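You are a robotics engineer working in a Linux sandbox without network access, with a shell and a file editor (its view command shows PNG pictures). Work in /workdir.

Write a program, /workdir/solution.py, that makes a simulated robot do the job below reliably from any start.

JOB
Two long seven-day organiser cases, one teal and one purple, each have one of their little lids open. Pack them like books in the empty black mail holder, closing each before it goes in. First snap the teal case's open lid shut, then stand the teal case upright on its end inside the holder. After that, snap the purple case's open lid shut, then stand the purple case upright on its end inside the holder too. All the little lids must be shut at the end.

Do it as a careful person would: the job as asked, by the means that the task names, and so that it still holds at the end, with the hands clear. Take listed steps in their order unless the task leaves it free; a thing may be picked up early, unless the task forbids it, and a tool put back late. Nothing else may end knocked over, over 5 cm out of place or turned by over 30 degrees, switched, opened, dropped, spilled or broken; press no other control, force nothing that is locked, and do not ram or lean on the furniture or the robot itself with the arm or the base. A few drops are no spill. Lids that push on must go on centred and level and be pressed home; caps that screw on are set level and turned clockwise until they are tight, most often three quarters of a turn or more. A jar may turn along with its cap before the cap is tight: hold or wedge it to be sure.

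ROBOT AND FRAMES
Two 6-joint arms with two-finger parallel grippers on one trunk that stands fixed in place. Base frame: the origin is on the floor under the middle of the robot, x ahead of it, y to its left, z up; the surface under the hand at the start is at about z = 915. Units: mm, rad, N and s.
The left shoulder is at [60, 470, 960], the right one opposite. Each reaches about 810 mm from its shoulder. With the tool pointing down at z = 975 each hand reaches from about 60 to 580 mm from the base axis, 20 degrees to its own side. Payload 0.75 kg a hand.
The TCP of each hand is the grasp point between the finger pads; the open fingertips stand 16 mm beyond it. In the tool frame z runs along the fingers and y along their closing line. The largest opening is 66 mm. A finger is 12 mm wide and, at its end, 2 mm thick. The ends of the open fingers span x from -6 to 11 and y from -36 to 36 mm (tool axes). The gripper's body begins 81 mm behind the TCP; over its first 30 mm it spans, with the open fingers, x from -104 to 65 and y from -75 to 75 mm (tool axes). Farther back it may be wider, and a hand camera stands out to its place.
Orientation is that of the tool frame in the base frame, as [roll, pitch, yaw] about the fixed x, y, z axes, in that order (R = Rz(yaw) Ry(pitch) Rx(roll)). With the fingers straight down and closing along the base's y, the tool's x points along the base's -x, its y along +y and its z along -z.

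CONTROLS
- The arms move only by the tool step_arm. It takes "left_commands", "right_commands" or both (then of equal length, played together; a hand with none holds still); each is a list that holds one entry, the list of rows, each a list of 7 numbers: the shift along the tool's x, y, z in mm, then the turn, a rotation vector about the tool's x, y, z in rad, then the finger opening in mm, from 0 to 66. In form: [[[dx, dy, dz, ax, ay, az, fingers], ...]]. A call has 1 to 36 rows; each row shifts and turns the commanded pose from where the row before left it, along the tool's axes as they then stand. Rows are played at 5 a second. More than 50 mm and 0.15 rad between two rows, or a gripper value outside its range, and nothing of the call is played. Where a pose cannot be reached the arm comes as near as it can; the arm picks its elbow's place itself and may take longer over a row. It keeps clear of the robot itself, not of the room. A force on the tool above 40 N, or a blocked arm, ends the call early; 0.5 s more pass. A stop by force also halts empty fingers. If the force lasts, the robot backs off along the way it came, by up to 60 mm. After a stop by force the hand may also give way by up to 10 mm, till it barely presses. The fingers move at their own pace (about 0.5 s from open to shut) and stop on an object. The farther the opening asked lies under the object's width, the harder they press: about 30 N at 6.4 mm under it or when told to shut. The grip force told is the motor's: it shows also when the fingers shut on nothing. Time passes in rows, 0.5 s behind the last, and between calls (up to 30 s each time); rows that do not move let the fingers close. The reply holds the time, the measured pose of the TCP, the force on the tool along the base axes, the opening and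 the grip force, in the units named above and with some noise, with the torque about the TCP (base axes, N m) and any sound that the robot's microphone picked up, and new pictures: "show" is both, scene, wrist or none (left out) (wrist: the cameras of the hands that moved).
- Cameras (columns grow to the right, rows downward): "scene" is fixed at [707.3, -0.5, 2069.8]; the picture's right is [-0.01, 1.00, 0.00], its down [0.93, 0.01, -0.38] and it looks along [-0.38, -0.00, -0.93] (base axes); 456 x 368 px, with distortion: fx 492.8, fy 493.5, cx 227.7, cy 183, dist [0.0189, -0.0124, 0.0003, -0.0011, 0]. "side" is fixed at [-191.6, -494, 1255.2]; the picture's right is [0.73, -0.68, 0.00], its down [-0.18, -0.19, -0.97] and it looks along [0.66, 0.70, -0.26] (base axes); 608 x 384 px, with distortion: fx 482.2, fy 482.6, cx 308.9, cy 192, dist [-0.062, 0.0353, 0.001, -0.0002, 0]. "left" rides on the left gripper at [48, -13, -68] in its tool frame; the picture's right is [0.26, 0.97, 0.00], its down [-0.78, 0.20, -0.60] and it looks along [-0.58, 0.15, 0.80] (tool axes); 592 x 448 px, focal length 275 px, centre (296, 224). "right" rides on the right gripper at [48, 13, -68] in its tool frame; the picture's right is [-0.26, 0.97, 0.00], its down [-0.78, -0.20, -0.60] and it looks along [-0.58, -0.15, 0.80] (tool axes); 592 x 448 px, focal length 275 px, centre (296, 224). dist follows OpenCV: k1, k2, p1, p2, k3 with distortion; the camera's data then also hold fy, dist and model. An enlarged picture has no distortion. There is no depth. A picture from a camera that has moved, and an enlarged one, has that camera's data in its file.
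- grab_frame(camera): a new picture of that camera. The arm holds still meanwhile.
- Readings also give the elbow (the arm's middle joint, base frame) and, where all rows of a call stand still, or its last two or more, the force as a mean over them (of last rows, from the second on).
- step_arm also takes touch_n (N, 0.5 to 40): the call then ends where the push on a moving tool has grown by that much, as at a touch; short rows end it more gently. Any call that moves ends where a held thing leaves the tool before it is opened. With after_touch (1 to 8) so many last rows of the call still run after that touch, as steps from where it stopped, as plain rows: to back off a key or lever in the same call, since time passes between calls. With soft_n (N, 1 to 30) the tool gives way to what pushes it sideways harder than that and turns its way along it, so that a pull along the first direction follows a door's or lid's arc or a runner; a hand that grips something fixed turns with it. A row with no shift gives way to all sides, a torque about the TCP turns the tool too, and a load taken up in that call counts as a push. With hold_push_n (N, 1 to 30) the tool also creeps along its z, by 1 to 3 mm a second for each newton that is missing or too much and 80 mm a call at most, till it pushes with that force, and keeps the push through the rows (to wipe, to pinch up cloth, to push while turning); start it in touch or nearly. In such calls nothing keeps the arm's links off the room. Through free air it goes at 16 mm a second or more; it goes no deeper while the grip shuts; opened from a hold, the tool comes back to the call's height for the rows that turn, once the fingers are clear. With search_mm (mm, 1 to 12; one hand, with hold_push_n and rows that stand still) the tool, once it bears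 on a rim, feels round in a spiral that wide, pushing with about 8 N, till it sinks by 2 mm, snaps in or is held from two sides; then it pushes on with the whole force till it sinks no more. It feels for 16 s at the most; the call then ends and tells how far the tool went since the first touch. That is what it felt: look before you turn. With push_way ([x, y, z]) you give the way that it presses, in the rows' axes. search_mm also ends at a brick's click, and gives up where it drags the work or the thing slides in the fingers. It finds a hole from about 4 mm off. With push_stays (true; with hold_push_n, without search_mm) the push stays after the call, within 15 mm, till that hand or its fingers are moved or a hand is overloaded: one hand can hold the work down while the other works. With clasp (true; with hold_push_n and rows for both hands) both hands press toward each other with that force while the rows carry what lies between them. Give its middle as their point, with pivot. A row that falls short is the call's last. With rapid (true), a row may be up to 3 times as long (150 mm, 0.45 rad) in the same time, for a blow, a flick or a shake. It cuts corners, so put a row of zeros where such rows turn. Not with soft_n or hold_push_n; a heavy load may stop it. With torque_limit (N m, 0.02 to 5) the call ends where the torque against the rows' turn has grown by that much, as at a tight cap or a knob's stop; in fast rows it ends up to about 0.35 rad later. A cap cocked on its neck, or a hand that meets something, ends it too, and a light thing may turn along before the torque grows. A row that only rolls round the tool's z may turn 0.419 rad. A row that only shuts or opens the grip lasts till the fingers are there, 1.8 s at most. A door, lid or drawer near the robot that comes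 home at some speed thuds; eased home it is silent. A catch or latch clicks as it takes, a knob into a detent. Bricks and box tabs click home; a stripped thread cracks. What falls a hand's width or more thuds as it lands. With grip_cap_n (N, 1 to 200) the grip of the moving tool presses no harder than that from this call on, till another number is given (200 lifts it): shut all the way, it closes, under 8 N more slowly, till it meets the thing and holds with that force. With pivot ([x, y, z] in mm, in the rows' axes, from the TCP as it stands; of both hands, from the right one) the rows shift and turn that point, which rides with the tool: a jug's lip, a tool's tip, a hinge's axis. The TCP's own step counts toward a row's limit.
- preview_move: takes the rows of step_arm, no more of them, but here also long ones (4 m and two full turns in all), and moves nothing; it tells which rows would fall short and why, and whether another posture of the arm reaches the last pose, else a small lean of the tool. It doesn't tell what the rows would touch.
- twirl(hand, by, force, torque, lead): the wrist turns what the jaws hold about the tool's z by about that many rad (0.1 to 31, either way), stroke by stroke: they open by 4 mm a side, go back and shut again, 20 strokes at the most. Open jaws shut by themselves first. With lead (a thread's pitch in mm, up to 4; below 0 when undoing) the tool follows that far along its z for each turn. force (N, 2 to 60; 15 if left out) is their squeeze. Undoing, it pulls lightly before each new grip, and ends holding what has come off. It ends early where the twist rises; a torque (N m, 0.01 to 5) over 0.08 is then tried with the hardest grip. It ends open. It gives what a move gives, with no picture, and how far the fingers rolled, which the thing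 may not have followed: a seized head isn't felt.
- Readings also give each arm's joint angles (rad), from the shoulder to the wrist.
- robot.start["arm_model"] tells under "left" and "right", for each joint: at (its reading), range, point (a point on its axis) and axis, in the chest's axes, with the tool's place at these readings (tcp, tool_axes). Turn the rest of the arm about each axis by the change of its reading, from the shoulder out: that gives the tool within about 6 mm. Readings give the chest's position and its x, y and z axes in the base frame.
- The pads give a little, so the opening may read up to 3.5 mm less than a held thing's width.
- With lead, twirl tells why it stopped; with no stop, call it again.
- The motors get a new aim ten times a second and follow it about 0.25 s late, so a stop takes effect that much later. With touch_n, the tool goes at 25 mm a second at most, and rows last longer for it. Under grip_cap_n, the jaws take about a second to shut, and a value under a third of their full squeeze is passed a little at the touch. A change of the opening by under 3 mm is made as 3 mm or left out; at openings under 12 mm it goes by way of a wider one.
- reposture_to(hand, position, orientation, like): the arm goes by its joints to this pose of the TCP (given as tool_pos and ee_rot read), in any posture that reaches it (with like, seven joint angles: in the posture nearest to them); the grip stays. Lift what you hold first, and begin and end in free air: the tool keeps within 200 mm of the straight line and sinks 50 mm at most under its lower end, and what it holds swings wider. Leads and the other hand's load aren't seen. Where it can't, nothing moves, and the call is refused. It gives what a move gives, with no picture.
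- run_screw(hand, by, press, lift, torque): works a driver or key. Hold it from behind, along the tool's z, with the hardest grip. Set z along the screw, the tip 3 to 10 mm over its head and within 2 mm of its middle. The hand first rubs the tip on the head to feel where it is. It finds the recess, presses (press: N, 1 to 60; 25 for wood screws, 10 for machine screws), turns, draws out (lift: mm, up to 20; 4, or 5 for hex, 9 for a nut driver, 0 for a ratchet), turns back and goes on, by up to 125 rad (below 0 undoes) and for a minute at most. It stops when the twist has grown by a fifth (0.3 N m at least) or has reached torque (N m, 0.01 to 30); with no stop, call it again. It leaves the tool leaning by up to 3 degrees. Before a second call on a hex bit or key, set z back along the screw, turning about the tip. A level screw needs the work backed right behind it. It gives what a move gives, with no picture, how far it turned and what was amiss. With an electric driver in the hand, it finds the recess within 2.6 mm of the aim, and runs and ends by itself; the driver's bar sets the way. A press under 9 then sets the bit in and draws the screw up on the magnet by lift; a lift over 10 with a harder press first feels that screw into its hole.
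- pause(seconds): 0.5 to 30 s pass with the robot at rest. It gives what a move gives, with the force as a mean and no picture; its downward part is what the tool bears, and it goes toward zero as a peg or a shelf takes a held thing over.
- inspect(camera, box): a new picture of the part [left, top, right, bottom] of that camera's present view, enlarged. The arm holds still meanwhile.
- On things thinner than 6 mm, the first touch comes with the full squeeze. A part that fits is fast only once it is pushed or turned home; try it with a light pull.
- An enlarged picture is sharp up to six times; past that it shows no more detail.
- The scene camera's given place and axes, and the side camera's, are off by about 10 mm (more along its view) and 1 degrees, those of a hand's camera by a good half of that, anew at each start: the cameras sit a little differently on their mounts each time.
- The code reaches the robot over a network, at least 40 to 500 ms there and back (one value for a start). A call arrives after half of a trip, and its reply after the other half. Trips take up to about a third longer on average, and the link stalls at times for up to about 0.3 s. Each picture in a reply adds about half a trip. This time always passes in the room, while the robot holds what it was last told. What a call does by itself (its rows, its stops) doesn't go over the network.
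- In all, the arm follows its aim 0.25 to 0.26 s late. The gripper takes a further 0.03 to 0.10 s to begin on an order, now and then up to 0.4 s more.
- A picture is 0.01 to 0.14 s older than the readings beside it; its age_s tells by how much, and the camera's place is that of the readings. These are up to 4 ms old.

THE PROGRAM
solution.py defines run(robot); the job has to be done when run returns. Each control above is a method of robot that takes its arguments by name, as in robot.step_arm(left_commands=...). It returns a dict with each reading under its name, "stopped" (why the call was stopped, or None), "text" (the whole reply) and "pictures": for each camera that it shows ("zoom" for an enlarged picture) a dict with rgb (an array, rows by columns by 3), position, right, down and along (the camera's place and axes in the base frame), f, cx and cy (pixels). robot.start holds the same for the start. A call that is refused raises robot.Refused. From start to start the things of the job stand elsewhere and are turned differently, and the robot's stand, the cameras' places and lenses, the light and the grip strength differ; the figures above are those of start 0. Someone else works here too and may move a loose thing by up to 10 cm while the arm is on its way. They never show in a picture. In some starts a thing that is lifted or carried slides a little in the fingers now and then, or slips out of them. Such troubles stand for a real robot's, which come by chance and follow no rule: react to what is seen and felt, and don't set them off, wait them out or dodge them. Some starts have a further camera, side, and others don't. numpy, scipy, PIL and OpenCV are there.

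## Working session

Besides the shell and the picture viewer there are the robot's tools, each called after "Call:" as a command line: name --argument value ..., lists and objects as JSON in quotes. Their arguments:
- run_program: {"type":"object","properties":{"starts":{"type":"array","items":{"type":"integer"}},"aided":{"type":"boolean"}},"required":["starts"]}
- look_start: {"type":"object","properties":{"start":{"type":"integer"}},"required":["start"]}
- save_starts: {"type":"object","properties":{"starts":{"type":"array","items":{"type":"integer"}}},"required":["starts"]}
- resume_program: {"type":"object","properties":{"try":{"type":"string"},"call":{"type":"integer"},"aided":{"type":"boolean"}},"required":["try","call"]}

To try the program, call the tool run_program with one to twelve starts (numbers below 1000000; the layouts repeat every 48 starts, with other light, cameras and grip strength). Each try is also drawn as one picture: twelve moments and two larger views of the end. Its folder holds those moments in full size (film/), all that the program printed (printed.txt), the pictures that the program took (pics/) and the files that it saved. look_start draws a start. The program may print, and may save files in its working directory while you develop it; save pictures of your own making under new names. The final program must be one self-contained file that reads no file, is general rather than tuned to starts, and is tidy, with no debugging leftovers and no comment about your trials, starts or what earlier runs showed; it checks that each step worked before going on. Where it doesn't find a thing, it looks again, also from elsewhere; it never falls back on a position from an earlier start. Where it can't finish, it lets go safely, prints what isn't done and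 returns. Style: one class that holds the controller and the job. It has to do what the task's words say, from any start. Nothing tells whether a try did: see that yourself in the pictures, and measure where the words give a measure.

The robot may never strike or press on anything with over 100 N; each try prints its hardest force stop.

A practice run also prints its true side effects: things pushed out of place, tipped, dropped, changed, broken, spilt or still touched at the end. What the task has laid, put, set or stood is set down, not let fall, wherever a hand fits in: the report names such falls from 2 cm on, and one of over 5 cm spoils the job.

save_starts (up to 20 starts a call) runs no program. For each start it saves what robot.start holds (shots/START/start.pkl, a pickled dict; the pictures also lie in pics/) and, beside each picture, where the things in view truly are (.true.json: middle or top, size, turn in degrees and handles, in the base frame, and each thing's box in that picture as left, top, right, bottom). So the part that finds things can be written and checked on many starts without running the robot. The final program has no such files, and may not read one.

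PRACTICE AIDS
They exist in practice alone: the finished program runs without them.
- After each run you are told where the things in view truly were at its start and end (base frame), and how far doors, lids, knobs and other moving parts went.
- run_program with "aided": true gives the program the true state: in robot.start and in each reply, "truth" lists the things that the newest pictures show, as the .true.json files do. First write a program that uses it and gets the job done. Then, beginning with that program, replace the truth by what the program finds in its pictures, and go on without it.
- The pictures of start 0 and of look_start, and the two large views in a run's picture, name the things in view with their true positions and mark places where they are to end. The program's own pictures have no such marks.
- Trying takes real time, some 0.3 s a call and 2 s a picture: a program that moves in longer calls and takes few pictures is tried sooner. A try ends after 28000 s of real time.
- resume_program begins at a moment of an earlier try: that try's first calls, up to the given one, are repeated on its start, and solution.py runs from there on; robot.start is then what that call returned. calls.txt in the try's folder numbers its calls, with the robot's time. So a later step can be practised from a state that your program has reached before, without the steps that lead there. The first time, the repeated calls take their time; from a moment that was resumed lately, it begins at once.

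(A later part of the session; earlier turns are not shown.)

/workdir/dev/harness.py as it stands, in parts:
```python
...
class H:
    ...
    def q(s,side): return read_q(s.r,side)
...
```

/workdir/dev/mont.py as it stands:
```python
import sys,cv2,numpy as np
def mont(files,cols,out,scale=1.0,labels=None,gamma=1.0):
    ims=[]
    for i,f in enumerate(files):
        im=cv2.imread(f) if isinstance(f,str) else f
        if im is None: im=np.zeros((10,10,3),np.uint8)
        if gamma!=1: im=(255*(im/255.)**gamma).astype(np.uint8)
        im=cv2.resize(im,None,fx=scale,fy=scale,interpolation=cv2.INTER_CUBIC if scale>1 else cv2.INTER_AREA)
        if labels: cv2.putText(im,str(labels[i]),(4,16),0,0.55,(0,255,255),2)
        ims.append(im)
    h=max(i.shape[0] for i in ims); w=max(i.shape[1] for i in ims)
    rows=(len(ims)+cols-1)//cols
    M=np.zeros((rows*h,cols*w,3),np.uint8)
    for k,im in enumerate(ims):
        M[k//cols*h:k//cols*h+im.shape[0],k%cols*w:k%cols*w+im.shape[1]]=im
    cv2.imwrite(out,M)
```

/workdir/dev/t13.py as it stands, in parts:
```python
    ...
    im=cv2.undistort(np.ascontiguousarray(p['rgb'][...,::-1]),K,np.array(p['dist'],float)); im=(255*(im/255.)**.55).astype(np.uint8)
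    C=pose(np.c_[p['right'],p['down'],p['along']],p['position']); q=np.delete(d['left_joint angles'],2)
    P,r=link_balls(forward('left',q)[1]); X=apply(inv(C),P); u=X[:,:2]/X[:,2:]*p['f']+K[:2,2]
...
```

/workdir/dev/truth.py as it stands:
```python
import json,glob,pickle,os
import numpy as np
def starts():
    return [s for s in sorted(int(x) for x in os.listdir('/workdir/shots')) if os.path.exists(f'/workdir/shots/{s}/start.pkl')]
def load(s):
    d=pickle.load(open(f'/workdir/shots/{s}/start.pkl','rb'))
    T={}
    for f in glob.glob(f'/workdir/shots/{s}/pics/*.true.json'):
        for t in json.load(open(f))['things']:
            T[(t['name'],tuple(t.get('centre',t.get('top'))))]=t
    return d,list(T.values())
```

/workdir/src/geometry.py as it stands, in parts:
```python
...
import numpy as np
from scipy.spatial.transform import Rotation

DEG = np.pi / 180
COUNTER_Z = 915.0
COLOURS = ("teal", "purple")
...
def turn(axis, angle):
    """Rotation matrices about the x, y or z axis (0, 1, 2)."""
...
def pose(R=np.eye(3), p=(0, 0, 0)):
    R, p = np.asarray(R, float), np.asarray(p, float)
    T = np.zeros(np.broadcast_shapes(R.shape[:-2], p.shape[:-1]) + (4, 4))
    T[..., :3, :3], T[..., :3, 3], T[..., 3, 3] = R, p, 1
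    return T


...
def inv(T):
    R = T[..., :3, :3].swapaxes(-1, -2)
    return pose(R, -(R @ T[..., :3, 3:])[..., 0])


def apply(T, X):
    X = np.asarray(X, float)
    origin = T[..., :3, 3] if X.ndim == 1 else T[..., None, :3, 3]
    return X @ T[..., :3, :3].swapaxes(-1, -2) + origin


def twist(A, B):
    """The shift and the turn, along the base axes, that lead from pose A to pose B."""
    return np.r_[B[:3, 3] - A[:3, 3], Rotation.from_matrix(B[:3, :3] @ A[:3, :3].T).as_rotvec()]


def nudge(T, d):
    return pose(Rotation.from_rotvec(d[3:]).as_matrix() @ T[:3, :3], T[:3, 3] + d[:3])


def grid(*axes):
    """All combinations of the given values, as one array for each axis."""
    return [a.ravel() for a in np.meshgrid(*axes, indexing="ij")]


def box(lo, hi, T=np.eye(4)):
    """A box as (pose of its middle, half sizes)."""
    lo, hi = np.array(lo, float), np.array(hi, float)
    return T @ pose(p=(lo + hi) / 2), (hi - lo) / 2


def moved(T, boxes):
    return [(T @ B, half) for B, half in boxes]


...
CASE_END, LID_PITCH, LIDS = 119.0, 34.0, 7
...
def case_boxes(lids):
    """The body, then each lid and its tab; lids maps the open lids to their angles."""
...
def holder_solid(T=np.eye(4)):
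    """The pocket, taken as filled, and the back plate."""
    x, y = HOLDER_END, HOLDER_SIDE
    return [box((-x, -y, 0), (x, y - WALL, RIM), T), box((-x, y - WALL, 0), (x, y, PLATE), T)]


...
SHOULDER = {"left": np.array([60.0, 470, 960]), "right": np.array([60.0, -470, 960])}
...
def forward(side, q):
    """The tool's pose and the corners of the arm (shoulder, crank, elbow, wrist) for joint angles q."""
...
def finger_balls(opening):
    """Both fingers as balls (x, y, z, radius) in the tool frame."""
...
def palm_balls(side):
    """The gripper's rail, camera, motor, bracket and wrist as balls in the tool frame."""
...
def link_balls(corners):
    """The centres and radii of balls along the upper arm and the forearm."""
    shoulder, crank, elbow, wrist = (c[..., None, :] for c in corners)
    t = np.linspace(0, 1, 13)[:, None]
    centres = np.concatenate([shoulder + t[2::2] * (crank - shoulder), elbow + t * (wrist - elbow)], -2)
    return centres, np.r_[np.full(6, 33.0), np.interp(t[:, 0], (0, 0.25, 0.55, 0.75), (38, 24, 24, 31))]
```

View /workdir/dev/m1.png

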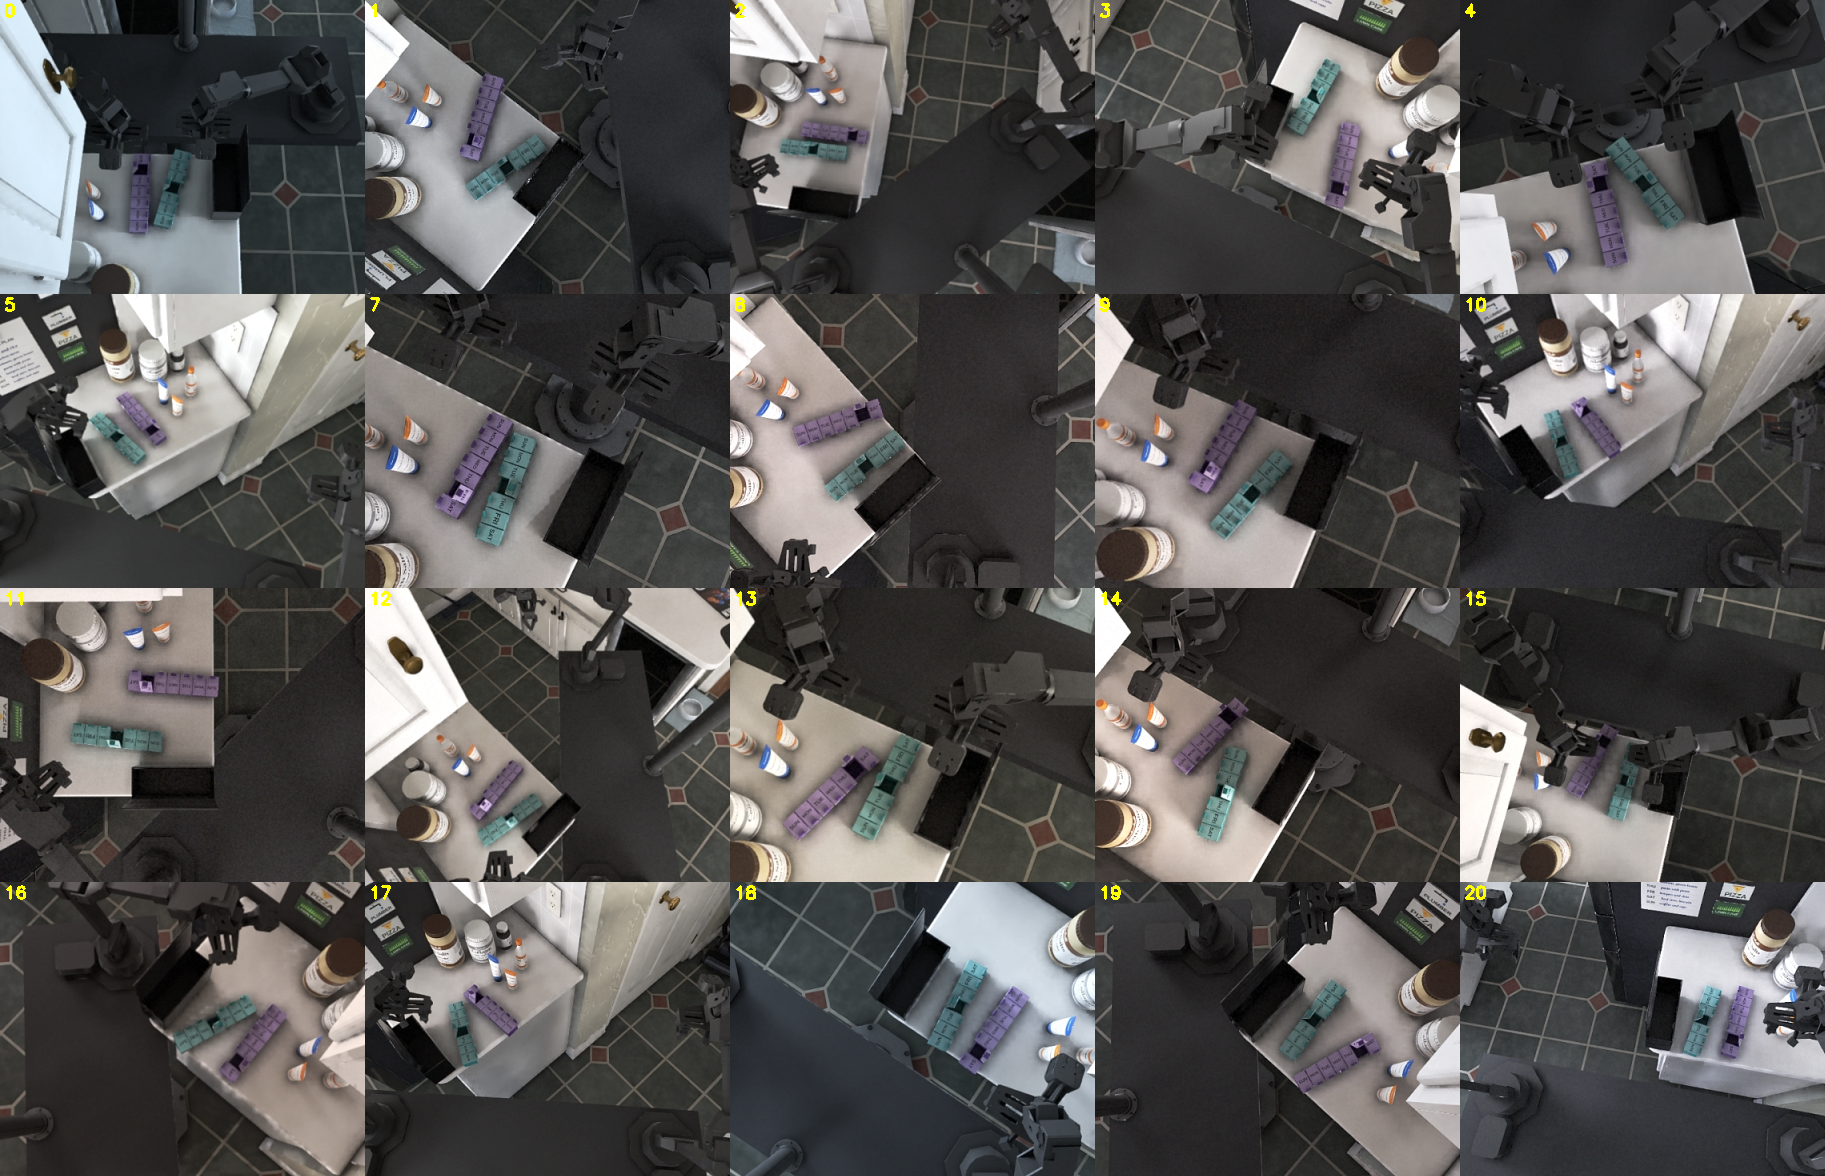

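View /workdir/dev/m2.png

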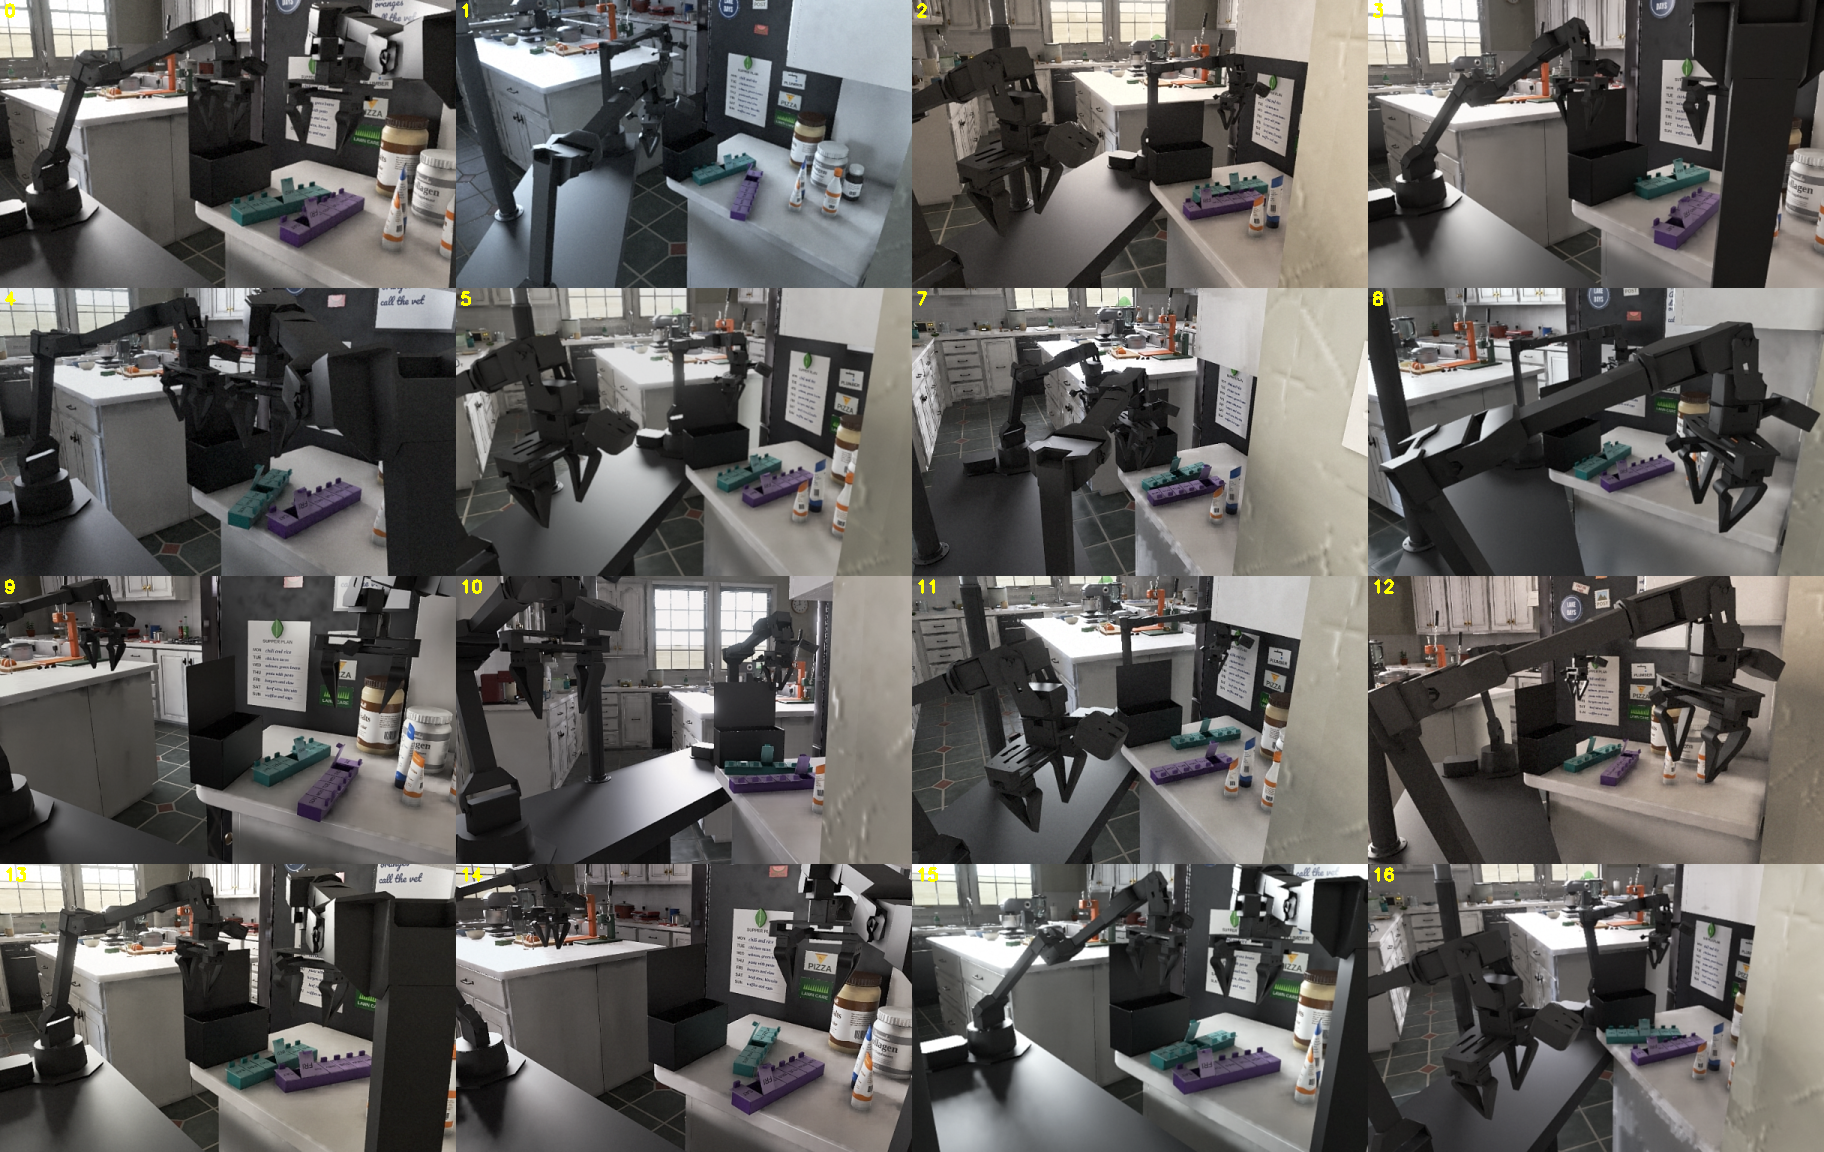

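```bash
cd /workdir; python - <<'E'
import re
s=open('src/geometry.py').read()
s=s.replace('''def nudge(T, d):
    return pose(Rotation.from_rotvec(d[3:]).as_matrix() @ T[:3, :3], T[:3, 3] + d[:3])''','''def nudge(T, d):
    return pose(Rotation.from_rotvec(d[..., 3:]).as_matrix() @ T[:3, :3], T[:3, 3] + d[..., :3])''')
s=s.replace('''from scipy.spatial.transform import Rotation''','''from scipy.sparse.csgraph import dijkstra
from scipy.spatial.transform import Rotation''')
s+='''

def arm_balls(side, q, opening, skew):
    """The centres and radii of balls that fill the arm and its hand, for joint angles q."""
    T, corners = forward(side, q)
    hand = np.vstack([finger_balls(opening), palm_balls(side)])
    links, radii = link_balls(corners)
    return np.concatenate([apply(T @ skew, hand[:, :3]), links], -2), np.r_[hand[:, 3], radii]
'''
open('src/geometry.py','w').write(s)
E
cat > src/vision.py <<'E'


# ---------------------------------------------------------------- pictures

def make_view(picture):
    """A picture, undistorted and white-balanced, with its camera's matrix K and given pose T."""
    K = np.array([[picture["f"], 0, picture["cx"] - 0.5],
                  [0, picture.get("fy", picture["f"]), picture["cy"] - 0.5], [0, 0, 1]])
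    rgb = np.ascontiguousarray(picture["rgb"])
    if picture.get("dist") is not None:
        rgb = cv2.undistort(rgb, K, np.array(picture["dist"], float))
    im = cv2.GaussianBlur(rgb.astype(np.float32), (0, 0), 0.7)
    some = im[::3, ::3].reshape(-1, 3)
    grey = some[(some.mean(1) > 70) & (some.max(1) < 250) & (np.ptp(some, axis=1) < 0.3 * some.mean(1))]
    if len(grey) > 100:
        grey = grey[grey.mean(1) >= np.median(grey.mean(1))]
        im /= np.median(grey / grey.mean(1, keepdims=True), 0)
    R = Rotation.from_matrix(np.c_[picture["right"], picture["down"], picture["along"]]).as_matrix()
    return Record(T=pose(R, picture["position"]), K=K, im=im, size=np.array(im.shape[1::-1]))


def likeness(im, name):
    """How surely, from 0 to 1, pixels have the colour of the thing named."""
    r, g, b = np.moveaxis(im, -1, 0)
    y = (r + g + b) / 3 + 25
    if name == "teal":
        like = ((np.minimum(g, b + 0.05 * y) - r - np.maximum(0, b - g - 0.12 * y)) / y - 0.06) / 0.11
    elif name == "purple":
        like = np.minimum(np.minimum(r + 0.08 * y, b) - g - np.maximum(0, r - b), 4 * (r - g) + 0.1 * y) / y * 10 - 1
    else:
        like = np.log(130 / (np.maximum(np.maximum(r, g), b) + 8)) / 1.8
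    return np.clip(like, 0, 1)


def project(view, X):
    return X[..., :2] / np.maximum(X[..., 2:], 1) * view.K.diagonal()[:2] + view.K[:2, 2]


def rays_through(view, u):
    return np.c_[(u - view.K[:2, 2]) / view.K.diagonal()[:2], np.ones(len(u))]


def sample(im, u):
    """An image's values at the places u (sets, points, 2); zero outside it."""
    parts = np.array_split(np.asarray(u, np.float32), len(u) // 30000 + 1)
    return np.concatenate([cv2.remap(im, part, None, cv2.INTER_LINEAR) for part in parts])


def cast(boxes, origin, rays):
    """For each ray, the first box that it hits (or -1), how far along the ray, and on which axis' face."""
    which, far, axis = np.full(len(rays), -1), np.full(len(rays), np.inf), np.zeros(len(rays), int)
    for i, (T, half) in enumerate(boxes):
        o, d = (origin - T[:3, 3]) @ T[:3, :3], rays @ T[:3, :3]
        d[np.abs(d) < 1e-9] = 1e-9
        entries = (-np.sign(d) * half - o) / d
        entry = entries.max(1)
        hit = (entry < ((np.sign(d) * half - o) / d).min(1)) & (entry > 0) & (entry < far)
        which[hit], far[hit], axis[hit] = i, entry[hit], entries[hit].argmax(1)
    return which, far, axis


def depth_map(view, eye, centres, radii, boxes):
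    """For a camera at 'eye', how near the given balls and boxes are at each pixel, or close beside it."""
    w, h = view.size // 4
    X, depth = apply(inv(eye), centres), np.full((h, w), 1e4, np.float32)
    for i in np.argsort(-X[:, 2]):
        if X[i, 2] > radii[i] + 12:
            u = np.clip(project(view, X[i]) / 4, -1e4, 1e4).round().astype(int).tolist()
            cv2.circle(depth, u, int(radii[i] * view.K[0, 0] / X[i, 2] / 4 + 0.7), X[i, 2], -1)
    rays = rays_through(view, np.c_[tuple(grid(np.arange(h), np.arange(w))[::-1])] * 4 + 1.5)
    depth = np.minimum(depth, cast(moved(inv(eye), boxes), np.zeros(3), rays)[1].reshape(h, w).astype(np.float32))
    return cv2.resize(cv2.erode(depth, np.ones((3, 3))), view.size.tolist(), interpolation=cv2.INTER_NEAREST)


# ---------------------------------------------------------------- matching a thing's shape to a picture
# A sight is one thing in one picture: its name and open lids, the view, the depth of what may hide it,
# and the chains of frames that lead to the camera (eye) and to the thing. M is its pose before the camera.

def edge_points(boxes, step):
    """Points along the boxes' edges, with the edges' directions and the ways that point out of the box."""
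    found = []
    for (T, half), k, s, t in product(boxes, range(3), (-1, 1), (-1, 1)):
        if half[k] >= 2:
            n = max(1, int(2 * half[k] / step))
            out = np.roll([0, s, t], k)
            X = out * half + np.outer((2 * np.arange(n) + 1) / n - 1, np.eye(3)[k] * half)
            found.append(np.c_[apply(T, X), np.tile(np.r_[T[:3, k], T[:3, :3] @ out], (n, 1))])
    return np.split(np.vstack(found), 3, 1)


def rough_fit(sight, M):
    """How well poses M fill a thing's outline with its colour and leave the surroundings free of it."""
    if sight.name == "holder":
        P, _, out = edge_points(holder_solid(), 60)
    else:
        P, _, out = edge_points([box((-CASE_END, -26, 0), (CASE_END, 22, 28))], 22)
    like, scores = likeness(sight.view.im, sight.name), []
    for part in np.array_split(M, len(M) // 5000 + 1):
        X = apply(part, P - 6 * out)
        u = project(sight.view, X)
        inner, outer = sample(like, u), sample(like, project(sight.view, apply(part, P + 8 * out)))
        seen = sample(sight.depth, u) > np.maximum(X[..., 2], 1)
        scores.append(((inner - 0.7 * outer + np.minimum(inner - 0.45, 0)) * seen).mean(1))
    return np.concatenate(scores)


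def seen_edges(sight, M, boxes, P, D):
    """Of edge points P with directions D, those in sight: indices, pixels, normals, what lies on each side."""
    view, X, eye = sight.view, apply(M, P), inv(M)[:3, 3]
    u = project(view, X)
    along = project(view, X + D @ M[:3, :3].T) - u
    length = np.linalg.norm(along, axis=1)
    ok = (X[:, 2] > 15) & (u > 6).all(1) & (u < view.size - 7).all(1) & (length * X[:, 2] > 0.2 * view.K[0, 0])
    i = np.flatnonzero(ok & (sample(sight.depth, u[None])[0] > X[:, 2]))
    i = i[cast(boxes, eye, P[i] - eye)[1] > 1 - 1 / X[i, 2]]
    n = along[i] / length[i, None] @ [[0, 1], [-1, 0]]
    return i, u[i], n, [cast(boxes, eye, rays_through(view, u[i] + s * n) @ M[:3, :3]) for s in (-1.5, 1.5)]


def profiles(view, u, n, reach):
    """The picture along the normals n through the pixels u."""
    steps, along = np.arange(-reach - 5, reach + 6)[:, None], n @ [[0, 1], [-1, 0]]
    places = [np.clip((u + k * along)[:, None] + steps * n[:, None], 0, view.size - 1) for k in (-1.5, 0, 1.5)]
    return sum(sample(view.im, place) for place in places) / 3


def ahead(A, *steps):
    """The mean of profiles A so many pixels farther along."""
    return sum(np.roll(A, -k, axis=1) for k in steps) / len(steps)


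def best_steps(P, u, n, score, fine, least):
    """The match of edge points P: in each profile the best scoring place, refined on the peak of 'fine'."""
    reach, row = score.shape[1] // 2 - 5, np.arange(len(score))
    steps = np.arange(-reach - 5, reach + 6)
    k = (score * np.exp(-0.6 * (steps / reach) ** 2) * (np.abs(steps) <= reach)).argmax(1)
    value, k = score[row, k], np.clip(k, 2, len(steps) - 3)
    k += np.argmax([fine[row, k + j] for j in (-1, 0, 1)], 0) - 1
    a, b, c = (fine[row, k + j] for j in (-1, 0, 1))
    offset = steps[k] + np.clip(0.5 * (a - c) / np.minimum(a - 2 * b + c, -1e-6), -0.5, 0.5)
    return Record(P=P, n=n, u=u + offset[:, None] * n, weight=np.clip(2 * value, 0, 1) * (value > least))


def match_case(sight, M, reach):
    """A case's outline and, once it is nearly in place, the lids' borders and the seams between them."""
    boxes, scale = case_boxes(sight.lids), sight.view.K[0, 0] / max(60, np.linalg.norm(M[:3, 3]))
    P, D, _ = edge_points(boxes, np.clip(6 / scale, 2.5, 6))
    seams = [(LID_PITCH * (i - 2.5), y, 27.8) for i in range(LIDS - 1) if not {i, i + 1} & set(sight.lids)
             for y in np.linspace(-27, 19, 12)]
    is_seam = np.r_[np.zeros(len(P), bool), np.ones(len(seams), bool)]
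    P, D = np.vstack([P] + seams), np.vstack([D] + [(0, 1, 0)] * len(seams))
    i, u, n, (A, B) = seen_edges(sight, M, boxes, P, D)
    a, b = (np.where(which < 0, 0, 1 + which % 2) for which, _, _ in (A, B))    # nothing, body or tab, lid
    n[a < b] *= -1
    in_seam = (np.abs(P[i, 0] % LID_PITCH - 17) < 1.5) & (np.abs(P[i, 0]) < 110) & (P[i, 2] < 29) & (D[i, 1] > 0.9)
    outline = ~in_seam & (a * b == 0) & (a + b > 0)
    border = ~in_seam & (a * b == 2) & (np.where(a < b, B[2], A[2]) == 2)
    keep = outline | (reach <= 8) & (is_seam[i] | border)
    if keep.sum() < 8:
        return None
    i, u, n, outline = i[keep], u[keep], n[keep], outline[keep, None]
    I, seam = profiles(sight.view, u, n, reach), is_seam[i, None]
    C, Y = likeness(I, sight.name), np.log(I.mean(2) + 15)
    slope = np.linalg.norm(ahead(I, 1) - ahead(I, -1), axis=2)
    inner, outer, w = ahead(C, -2, -3), ahead(C, 2, 3), int(np.clip(round(1.3 * scale + 0.5), 2, 4))
    edge = np.maximum(inner - outer, 0) * np.minimum(1, 0.4 + slope / 60) * (1 + slope / 400)
    fall = 2 * np.maximum(ahead(Y, -1) - ahead(Y, 1), 0) * inner * outer
    dip = 3 * np.maximum(np.minimum(ahead(Y, w), ahead(Y, -w)) - Y, 0) * ahead(C, w) * ahead(C, -w)
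    score = np.where(outline, edge, np.where(seam, dip, fall))
    return best_steps(P[i], u, n, score, np.where(seam, -Y, slope), 0.2)


def match_dark_outline(view, P, u, n, reach, least):
    """Edge points of something black, whose normals n point away from it."""
    I = profiles(view, u, n, reach)
    G = I.mean(2)
    Y, plain = np.log(G + 10), 1 - np.maximum(*(likeness(I, colour) for colour in COLOURS))
    rise = np.maximum(ahead(Y, 1, 2) - ahead(Y, -1, -2), 0) * ahead(plain, 2) * ahead(plain, 3)
    dark = np.clip((110 - np.minimum(ahead(G, -2), ahead(G, -3))) / 40, 0, 1)
    return best_steps(P, u, n, rise * dark, ahead(G, 1) - ahead(G, -1), least)


def match_holder(sight, M, reach):
    boxes, scale = holder_solid(), sight.view.K[0, 0] / max(60, np.linalg.norm(M[:3, 3]))
    P, D, _ = edge_points(boxes, np.clip(6 / scale, 3, 8))
    i, u, n, (A, B) = seen_edges(sight, M, boxes, P, D)
    n[A[0] < 0] *= -1
    keep = (A[0] < 0) != (B[0] < 0)
    return match_dark_outline(sight.view, P[i][keep], u[keep], n[keep], reach, 0.18) if keep.sum() >= 8 else None


def finger_outline(view, M, opening):
    """Points of the fingers' outline as their own camera sees it, with their pixels and outward normals."""
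    lines = [((18.2, 20.7, -30), (8.3, 0.2, 18), np.linspace(0.25, 0.96, 20)),
             ((8.3, -0.2, 18), (-1.7, -0.3, 17.8), np.linspace(0.25, 0.8, 6)),
             ((-1.7, -0.3, 17.8), (-17.8, 3.9, -30), np.linspace(0.04, 0.9, 20))]
    rows = []
    for s, (a, b, t) in product((-1, 1), lines if opening > 20 else lines[:1]):
        a, b, middle = (np.add(X, (0, opening / 2, 0)) * (1, s, 1) for X in (a, b, (0, 8, -20)))
        rows += [(a + k * (b - a), a + (k + 0.01) * (b - a), middle) for k in t]
    P = np.array(rows)
    u, further, inside = project(view, apply(M, P)).swapaxes(0, 1)
    n = (further - u) / np.linalg.norm(further - u, axis=1, keepdims=True) @ [[0, 1], [-1, 0]]
    n[((inside - u) * n).sum(1) > 0] *= -1
    ok = (u > 8).all(1) & (u < view.size - 9).all(1)
    return P[ok, 0], u[ok], n[ok]


def match(sight, M, reach):
    if sight.name == "fingers":
        return match_dark_outline(sight.view, *finger_outline(sight.view, M, sight.opening), reach, 0.3)
    return (match_holder if sight.name == "holder" else match_case)(sight, M, reach)


def misses(view, M, found):
    """How many pixels the edges found lie beside those of the thing at M."""
    return ((found.u - project(view, apply(M, found.P))) * found.n).sum(1)


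def agreement(sight, M):
    """How many edge points of a thing at M are seen in their place, and how many were looked for."""
    found = match(sight, M, 4)
    if found is None:
        return np.zeros(2)
    return np.array([((np.abs(misses(sight.view, M, found)) < 1.6) & (found.weight > 0)).sum(), len(found.P)])


# ---------------------------------------------------------------- the belief about where everything is
# It holds the poses of the fixed cameras, of each real hand against its reading, of each hand's lens
# and of the things, with the covariance of all their errors.

FRAMES = ("scene", "side", "left", "right", "left lens", "right lens", "holder") + COLOURS
BLOCK = {name: slice(6 * i, 6 * i + 6) for i, name in enumerate(FRAMES)}
ON_COUNTER = np.array([1, 1, 0.03, 0.01, 0.01, 0.4])


def loosen(belief, name, spread):
    """Add to the doubt about a frame's shifts (mm) and turns (degrees) along its parent's axes."""
    belief.cov[BLOCK[name], BLOCK[name]] += np.diag((np.asarray(spread) * np.repeat([1, DEG], 3)) ** 2)


def assume(belief, name, T, spread):
    belief.pose[name] = T
    belief.cov[BLOCK[name]] = belief.cov[:, BLOCK[name]] = 0
    loosen(belief, name, spread)


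def chained(belief, chain):
    """The pose at the end of a chain of given poses and named frames."""
    T = np.eye(4)
    for link in chain:
        T = T @ (belief.pose[link] if isinstance(link, str) else link)
    return T


def relation(belief, sight):
    """A thing's pose before the camera, and how that follows the errors of the frames."""
    to_camera = inv(chained(belief, sight.eye))
    M, J = to_camera @ chained(belief, sight.thing), np.zeros((6, len(belief.cov)))
    for chain, sign in ((sight.thing, 1), (sight.eye, -1)):
        for k, link in enumerate(chain):
            if isinstance(link, str):
                parent = to_camera @ chained(belief, chain[:k])
                R, lever = parent[:3, :3], M[:3, 3] - (parent @ belief.pose[link])[:3, 3]
                J[:, BLOCK[link]] += sign * np.block([[R, np.cross(R.T, lever).T], [0 * R, R]])
    return M, J


def rough_pose(belief, sight):
    """The pose before the camera, among those that the belief allows, that fits the picture best."""
    M, J = relation(belief, sight)
    root, best = np.linalg.cholesky(J @ belief.cov @ J.T + 1e-9 * np.eye(6)), np.zeros(6)
    for scale in (1.3, 0.6, 0.3, 0.15):
        draws = best + scale * np.vstack([np.zeros(6), np.random.default_rng(int(100 * scale)).normal(size=(500, 6))])
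        best = draws[(rough_fit(sight, nudge(M, draws @ root.T)) - 0.002 * (draws ** 2).sum(1)).argmax()]
    return nudge(M, root @ best)


def adjusted(belief, sights, reaches=(14, 8, 5, 3)):
    """The belief that fits both the old one and the sights; its surprise tells how far it had to move."""
    new, prior = Record(pose=dict(belief.pose)), np.linalg.inv(belief.cov)
    new.cov, offset = belief.cov, np.zeros(len(prior))
    rough = [sight for sight in sights if sight.name in COLOURS]
    for reach in [None] * bool(rough) + list(reaches):
        if reach is None:
            matches = [(sight, match(sight, rough_pose(new, sight), 14)) for sight in rough]
        else:
            matches = [(sight, match(sight, relation(new, sight)[0], reach)) for sight in sights]
        for width in (40, 15, 6, 3) if reach is None else np.maximum(reach / np.array([2, 3, 4]), 0.9):
            A, b = prior.copy(), -prior @ offset
            for sight, found in matches:
                if found is not None:
                    M, J = relation(new, sight)
                    X, r = apply(M, found.P), misses(sight.view, M, found)
                    g = found.n * sight.view.K.diagonal()[:2] / X[:, 2:]
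                    g = np.c_[g, -(g * X[:, :2]).sum(1) / X[:, 2]]
                    J = np.c_[g, np.cross(X - M[:3, 3], g)] @ J
                    weight = found.weight / (1 + (r / width) ** 2) ** 2 / (2 * min(width, 2)) ** 2
                    A, b = A + J.T @ (J * weight[:, None]), b + J.T @ (r * weight)
            offset = offset + np.linalg.solve(A, b)
            new.pose = {name: nudge(belief.pose[name], offset[BLOCK[name]]) for name in FRAMES}
    new.cov, new.surprise = np.linalg.inv(A), np.sqrt(offset @ prior @ offset)
    return new


def likely_places(sights, eyes, rests, around, reach, count):
    """The distinct poses on the counter, in any of the ways to rest, at which a thing fits the sights best."""
    def score(T):
        return sum(rough_fit(sight, inv(eye) @ T) for sight, eye in zip(sights, eyes))

    steps = np.arange(-reach, reach + 1, 14)
    x, y = grid(around[0] + steps, around[1] + steps)
    spots, likes = np.c_[x, y, 0 * x + COUNTER_Z], 0
    for sight, eye in zip(sights, eyes):
        X = apply(inv(eye), spots + (0, 0, 60 if sight.name == "holder" else 20))
        like = cv2.dilate(likeness(sight.view.im, sight.name), np.ones((9, 9)))
        likes = np.maximum(likes, sample(like, project(sight.view, X)[None])[0])
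        likes[sample(sight.depth, project(sight.view, X)[None])[0] < X[:, 2]] += 0.3
    spots = spots[np.argsort(-likes)[:max(20, (likes > 0.55).sum())]]
    spot, yaw, rest = grid(np.arange(len(spots)), np.arange(0, 360, 10) * DEG, np.arange(len(rests)))
    T = pose(turn(2, yaw), spots[spot]) @ np.array(rests)[rest]
    scores, places, draws = score(T), [], np.random.default_rng(0).normal(size=(300, 6)) * (1, 1, 0, 0, 0, 0.5 * DEG)
    for _ in range(count):
        best = T[scores.argmax()]
        alike = np.einsum("nij,ij->n", T[:, :3, :3], best[:3, :3]) > 2.7
        scores[alike & (np.linalg.norm(T[:, :3, 3] - best[:3, 3], axis=1) < 45)] = -np.inf
        for scale in (7, 3):
            near = nudge(best, scale * draws)
            best = near[score(near).argmax()]
        places.append(best)
    return sorted(places, key=lambda T: -score(T[None])[0])
E
cat > dev/v1.py <<'E'
import sys,time,pickle; sys.path.insert(0,'/workdir/dev')
for f in('geometry','vision'): exec(open(f'/workdir/src/{f}.py').read())
import truth
from mont import mont
np.set_printoptions(suppress=True,linewidth=170,precision=2)
Ls=pickle.load(open('/workdir/dev/layouts.pkl','rb'))
def true_objs(T):
    out={}
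    for t in [t for t in T if t['name']=='pill organiser']:
        F=pose(turn(2,np.radians(t['yaw'])),(*t['centre'][:2],915))
        L=[l for l in T if l['name'].endswith(' lid')]
        best=min(L,key=lambda l:abs(apply(inv(F),l['pivot'])[1]-22)+max(0,abs(apply(inv(F),l['pivot'])[0])-105))
        out['purple' if best['name'].startswith('spare') else 'teal']=F
    for t in T:
        if t['name']=='mail holder': out['holder']=pose(turn(2,np.radians(t['yaw'])),(*t.get('centre',t.get('top'))[:2],915))
    return out
def d3(A,B): d=twist(A,B); return f"({d[0]:4.0f}{d[1]:4.0f}{np.degrees(d[5]):5.0f})"
def balls(d):
    B=[arm_balls(s,np.delete(d[s+'_joint angles'],2),66,np.eye(4)) for s in SHOULDER]
    return np.vstack([b[0] for b in B]),np.concatenate([b[1] for b in B])
if __name__=='__main__':
  for s in [int(a) for a in sys.argv[1:]] or truth.starts():
    d,T=truth.load(s); O=true_objs(T); t=time.time(); txt=f'{s:2d}'
    V={c:make_view(d['pictures'][c]) for c in('scene','side')}; D={c:depth_map(v,v.T,*balls(d),[]) for c,v in V.items()}
    for n in ('teal','purple','holder'):
        for cams in(['scene'],['scene','side']):
            if n!='holder' and len(cams)==2: continue
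            S=[Record(name=n,view=V[c],depth=D[c]) for c in cams]; E=[V[c].T for c in cams]
            P=likely_places(S,E,[np.eye(4)],(350,0),500,3)
            sc=[sum(rough_fit(a,inv(e)@p[None])[0] for a,e in zip(S,E)) for p in P]
            txt+=f" {n[0]}{d3(O[n],P[0]) if n in O else '?'} {sc[0]:.2f} {sc[1]:.2f}"
    print(txt,f'{time.time()-t:.1f}s',flush=True)
E
cd dev; export OMP_NUM_THREADS=1 OPENBLAS_NUM_THREADS=1; python v1.py
```

```text
 0 t(  -9   1   -1) 0.94 0.94 p(  -8   5  180) 0.86 0.86 h(-533-216  -88) 0.42 0.41 h(  18  19  142) 0.63 0.63 2.1s
 1 t( -16  -7    0) 0.97 0.97 p( -20 -12   -0) 0.74 0.73 h( -12 -30  -12) 0.43 0.42 h( -30 -20 -178) 0.71 0.70 2.0s
 2 t(  -9  14    1) 0.87 0.87 p(  -7  21 -178) 0.77 0.77 h( -86  23   89) 0.43 0.41 h( -43  23  164) 0.73 0.72 2.0s
 3 t( -28  -5    0) 0.92 0.92 p( -24  -9    1) 0.92 0.92 h(-253-301    2) 0.38 0.35 h(-415 123   80) 0.54 0.52 2.1s
 4 t(   1  10    1) 0.99 0.99 p(   6  13    1) 0.86 0.86 h(   7  44  164) 0.43 0.40 h(  -0  44  170) 0.66 0.64 2.2s
 5 t( -23 -12    1) 0.84 0.83 p( -21  -9    0) 0.85 0.83 h(-313  43  156) 0.41 0.37 h( -85  23   95) 0.66 0.66 1.7s
 7 t(  -9 -15 -179) 0.86 0.86 p(  -4 -11    1) 0.74 0.74 h(  -7  -2 -179) 0.56 0.53 h(  -7  -2 -179) 0.74 0.71 1.7s
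 8 t(   7   9  180) 0.98 0.97 p(   8   2    0) 0.90 0.90 h(   5   9 -180) 0.45 0.40 h(   5   9 -179) 0.71 0.62 2.2s
 9 t( -25  19  179) 0.93 0.92 p( -23  13    1) 0.78 0.78 h( -23  23 -179) 0.52 0.51 h(  -8  51   36) 0.82 0.80 1.9s
10 t( -26  14   -1) 0.92 0.92 p( -15  15    1) 0.70 0.70 h(-264-461   54) 0.45 0.44 h(  -8  18   13) 0.69 0.67 1.7s
11 t( -10  10  180) 0.96 0.96 p( -12  11    1) 0.84 0.84 h( -30  33  168) 0.44 0.42 h( -11  22    1) 0.72 0.69 1.9s
12 t(   4   4    1) 0.87 0.87 p(   1   8    0) 0.82 0.81 h(   5  -8   -3) 0.51 0.47 h(  10  -8    0) 0.90 0.80 2.3s
13 t(   1   9  180) 0.93 0.93 p(   3   6  179) 0.85 0.85 h(  -1  21  -17) 0.38 0.36 h(   0   7   -3) 0.77 0.69 2.1s
14 t( -13  10   -0) 0.88 0.88 p(  -9   5   -1) 0.80 0.79 h( -14  -3   -0) 0.54 0.44 h( -14  -3    0) 0.97 0.77 1.9s
15 t(  -6   7 -178) 0.57 0.56 p(  -4  20 -178) 0.67 0.66 h( 170 139  155) 0.38 0.36 h(  88 139  155) 0.61 0.60 2.1s
16 t(  -6 -12   -1) 0.88 0.88 p( -10 -12  180) 0.89 0.89 h(  15-388    7) 0.38 0.37 h(   2 -18   11) 0.75 0.74 1.7s
17 t(  -1 -13   -1) 0.91 0.91 p(   1 -13   -1) 0.71 0.71 h(-266  24  139) 0.48 0.43 h( -77  -7   94) 0.74 0.71 1.7s
18 t(   4  -4   -1) 0.95 0.95 p(   7   3  180) 0.75 0.75 h(  10  12  179) 0.45 0.39 h(  10   7    5) 0.67 0.61 1.6s
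19 t(  -4 -28  179) 0.98 0.98 p( -10 -33 -179) 0.89 0.88 h(  38-378    1) 0.44 0.44 h( -15 -18  179) 0.82 0.79 1.8s
20 t( -12 -14   -1) 0.93 0.93 p( -13 -12   -0) 0.75 0.75 h(  65  49   84) 0.51 0.43 h(   0 -15    2) 0.74 0.72 1.8s
21 t(   8  21    1) 0.89 0.89 p(  16  20    1) 0.86 0.86 h(-479-152  -73) 0.36 0.35 h(  -4  19 -163) 0.61 0.57 1.9s
22 t( -12  -3  179) 0.97 0.96 p(  -5  -5  179) 0.94 0.94 h(  -3  28  171) 0.52 0.42 h(  -7  40  175) 0.77 0.77 1.7s
23 t( -15 -12   -0) 0.95 0.94 p(  -4  -3    0) 0.80 0.78 h( -38  15   37) 0.41 0.40 h( -23  29   21) 0.72 0.69 1.7s
24 t(   8  15 -180) 0.99 0.99 p(   8   4    1) 0.74 0.74 h(   2  -0   -2) 0.44 0.44 h(  -8  -2 -178) 0.72 0.67 1.8s
25 t(   4  -3   -0) 0.97 0.97 p(   3  -6    2) 0.96 0.96 h(   6  39  159) 0.46 0.45 h(  -1  -0    1) 0.82 0.74 1.6s
26 t( -21   6 -180) 0.84 0.84 p(  -9   4 -179) 0.86 0.86 h(  73-415   -0) 0.40 0.39 h(-139  15   75) 0.60 0.59 1.8s
27 t(  -8   6  179) 0.88 0.88 p( -12  10 -180) 0.88 0.87 h( -13  28 -173) 0.33 0.31 h( -24  29 -149) 0.57 0.55 1.4s
28 t(   4  16  180) 0.94 0.93 p(  15  16    0) 0.99 0.99 h( -32  60   40) 0.38 0.35 h( -76 -48 -125) 0.51 0.50 1.8s
29 t(  -8   2    1) 0.71 0.71 p(  -5   1    0) 0.69 0.68 h? 0.40 0.36 h? 0.71 0.70 1.8s
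32 t(  -8   2 -180) 0.81 0.81 p(  -4  -9    0) 0.78 0.78 h( 236 147   89) 0.41 0.40 h(  -3  -8   25) 0.72 0.71 1.8s
33 t(  -4   2    0) 0.86 0.86 p(   4  -5   -0) 0.88 0.87 h(-171 138  174) 0.39 0.37 h(-108  30   88) 0.54 0.52 1.9s
34 t( -17 -22   -1) 0.95 0.95 p( -23 -21 -179) 0.87 0.87 h( -22 -22   -5) 0.49 0.46 h( -20  -1 -180) 0.67 0.64 1.8s
35 t(   7 -17  179) 0.84 0.84 p(   8 -13 -179) 0.70 0.70 h( 157 135   93) 0.45 0.43 h(  14   7   -1) 0.79 0.75 1.5s
36 t(   4  10    1) 0.97 0.97 p(   5  11    2) 0.81 0.81 h( -19   9   -3) 0.42 0.41 h( -18 -16   16) 0.71 0.70 1.7s
38 t(  -0  -1  178) 0.75 0.75 p(   0   1 -180) 0.75 0.74 h(-330-355  -10) 0.48 0.48 h( 412 260 -101) 0.76 0.70 1.8s
39 t(  -8  23  179) 0.96 0.96 p(  -1  31 -179) 0.91 0.90 h(  36-307 -179) 0.40 0.37 h( -46  36   40) 0.58 0.57 1.8s
40 t(  -1   5   -0) 0.79 0.79 p(  -1   6   -0) 0.72 0.71 h(  -7  61  134) 0.44 0.40 h(   7  21    0) 0.78 0.76 1.5s
41 t( -15  -9   -0) 0.97 0.97 p( -14 -16 -180) 0.74 0.74 h( -17  -4   -1) 0.43 0.41 h( -21  15  -11) 0.66 0.62 2.1s
43 t(   4  -7  179) 0.95 0.95 p(  -2 -14  179) 0.84 0.84 h(  -2  -2 -179) 0.52 0.50 h(  -7 -28  -17) 0.70 0.62 2.0s
44 t( -13  -9    1) 0.94 0.93 p(  -7 -11 -179) 0.80 0.80 h( -10   4  179) 0.52 0.49 h(  -8 -12    0) 0.89 0.80 2.1s
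45 t(  -1   1   -1) 0.85 0.85 p(   2  -1   -0) 0.83 0.83 h(   9 100   82) 0.43 0.42 h(   3   8    1) 0.79 0.75 2.0s
47 t( -16   9 -180) 0.96 0.95 p( -15   3    0) 0.87 0.87 h( 268 152   90) 0.44 0.43 h( -15  -6    2) 0.77 0.70 1.9s
54 t( -16   4    0) 0.87 0.86 p( -15   3 -180) 0.84 0.82 h( -21   8 -178) 0.49 0.44 h( -20   9 -178) 0.85 0.75 2.1s
78 t(  32 -12  178) 0.53 0.53 p(  31 -11    1) 0.81 0.81 h(-180-264    3) 0.36 0.34 h(  25  46  144) 0.63 0.57 2.0s
79 t(  -3 -12 -178) 0.85 0.85 p(  -3 -22 -177) 0.73 0.73 h(-463-145   90) 0.42 0.41 h( -28 -27    0) 0.74 0.66 2.2s
85 t(  12   1 -179) 0.89 0.89 p(  13   5    0) 0.79 0.79 h(   3  -2   -0) 0.51 0.40 h( -32  -2  164) 0.80 0.79 2.1s
```

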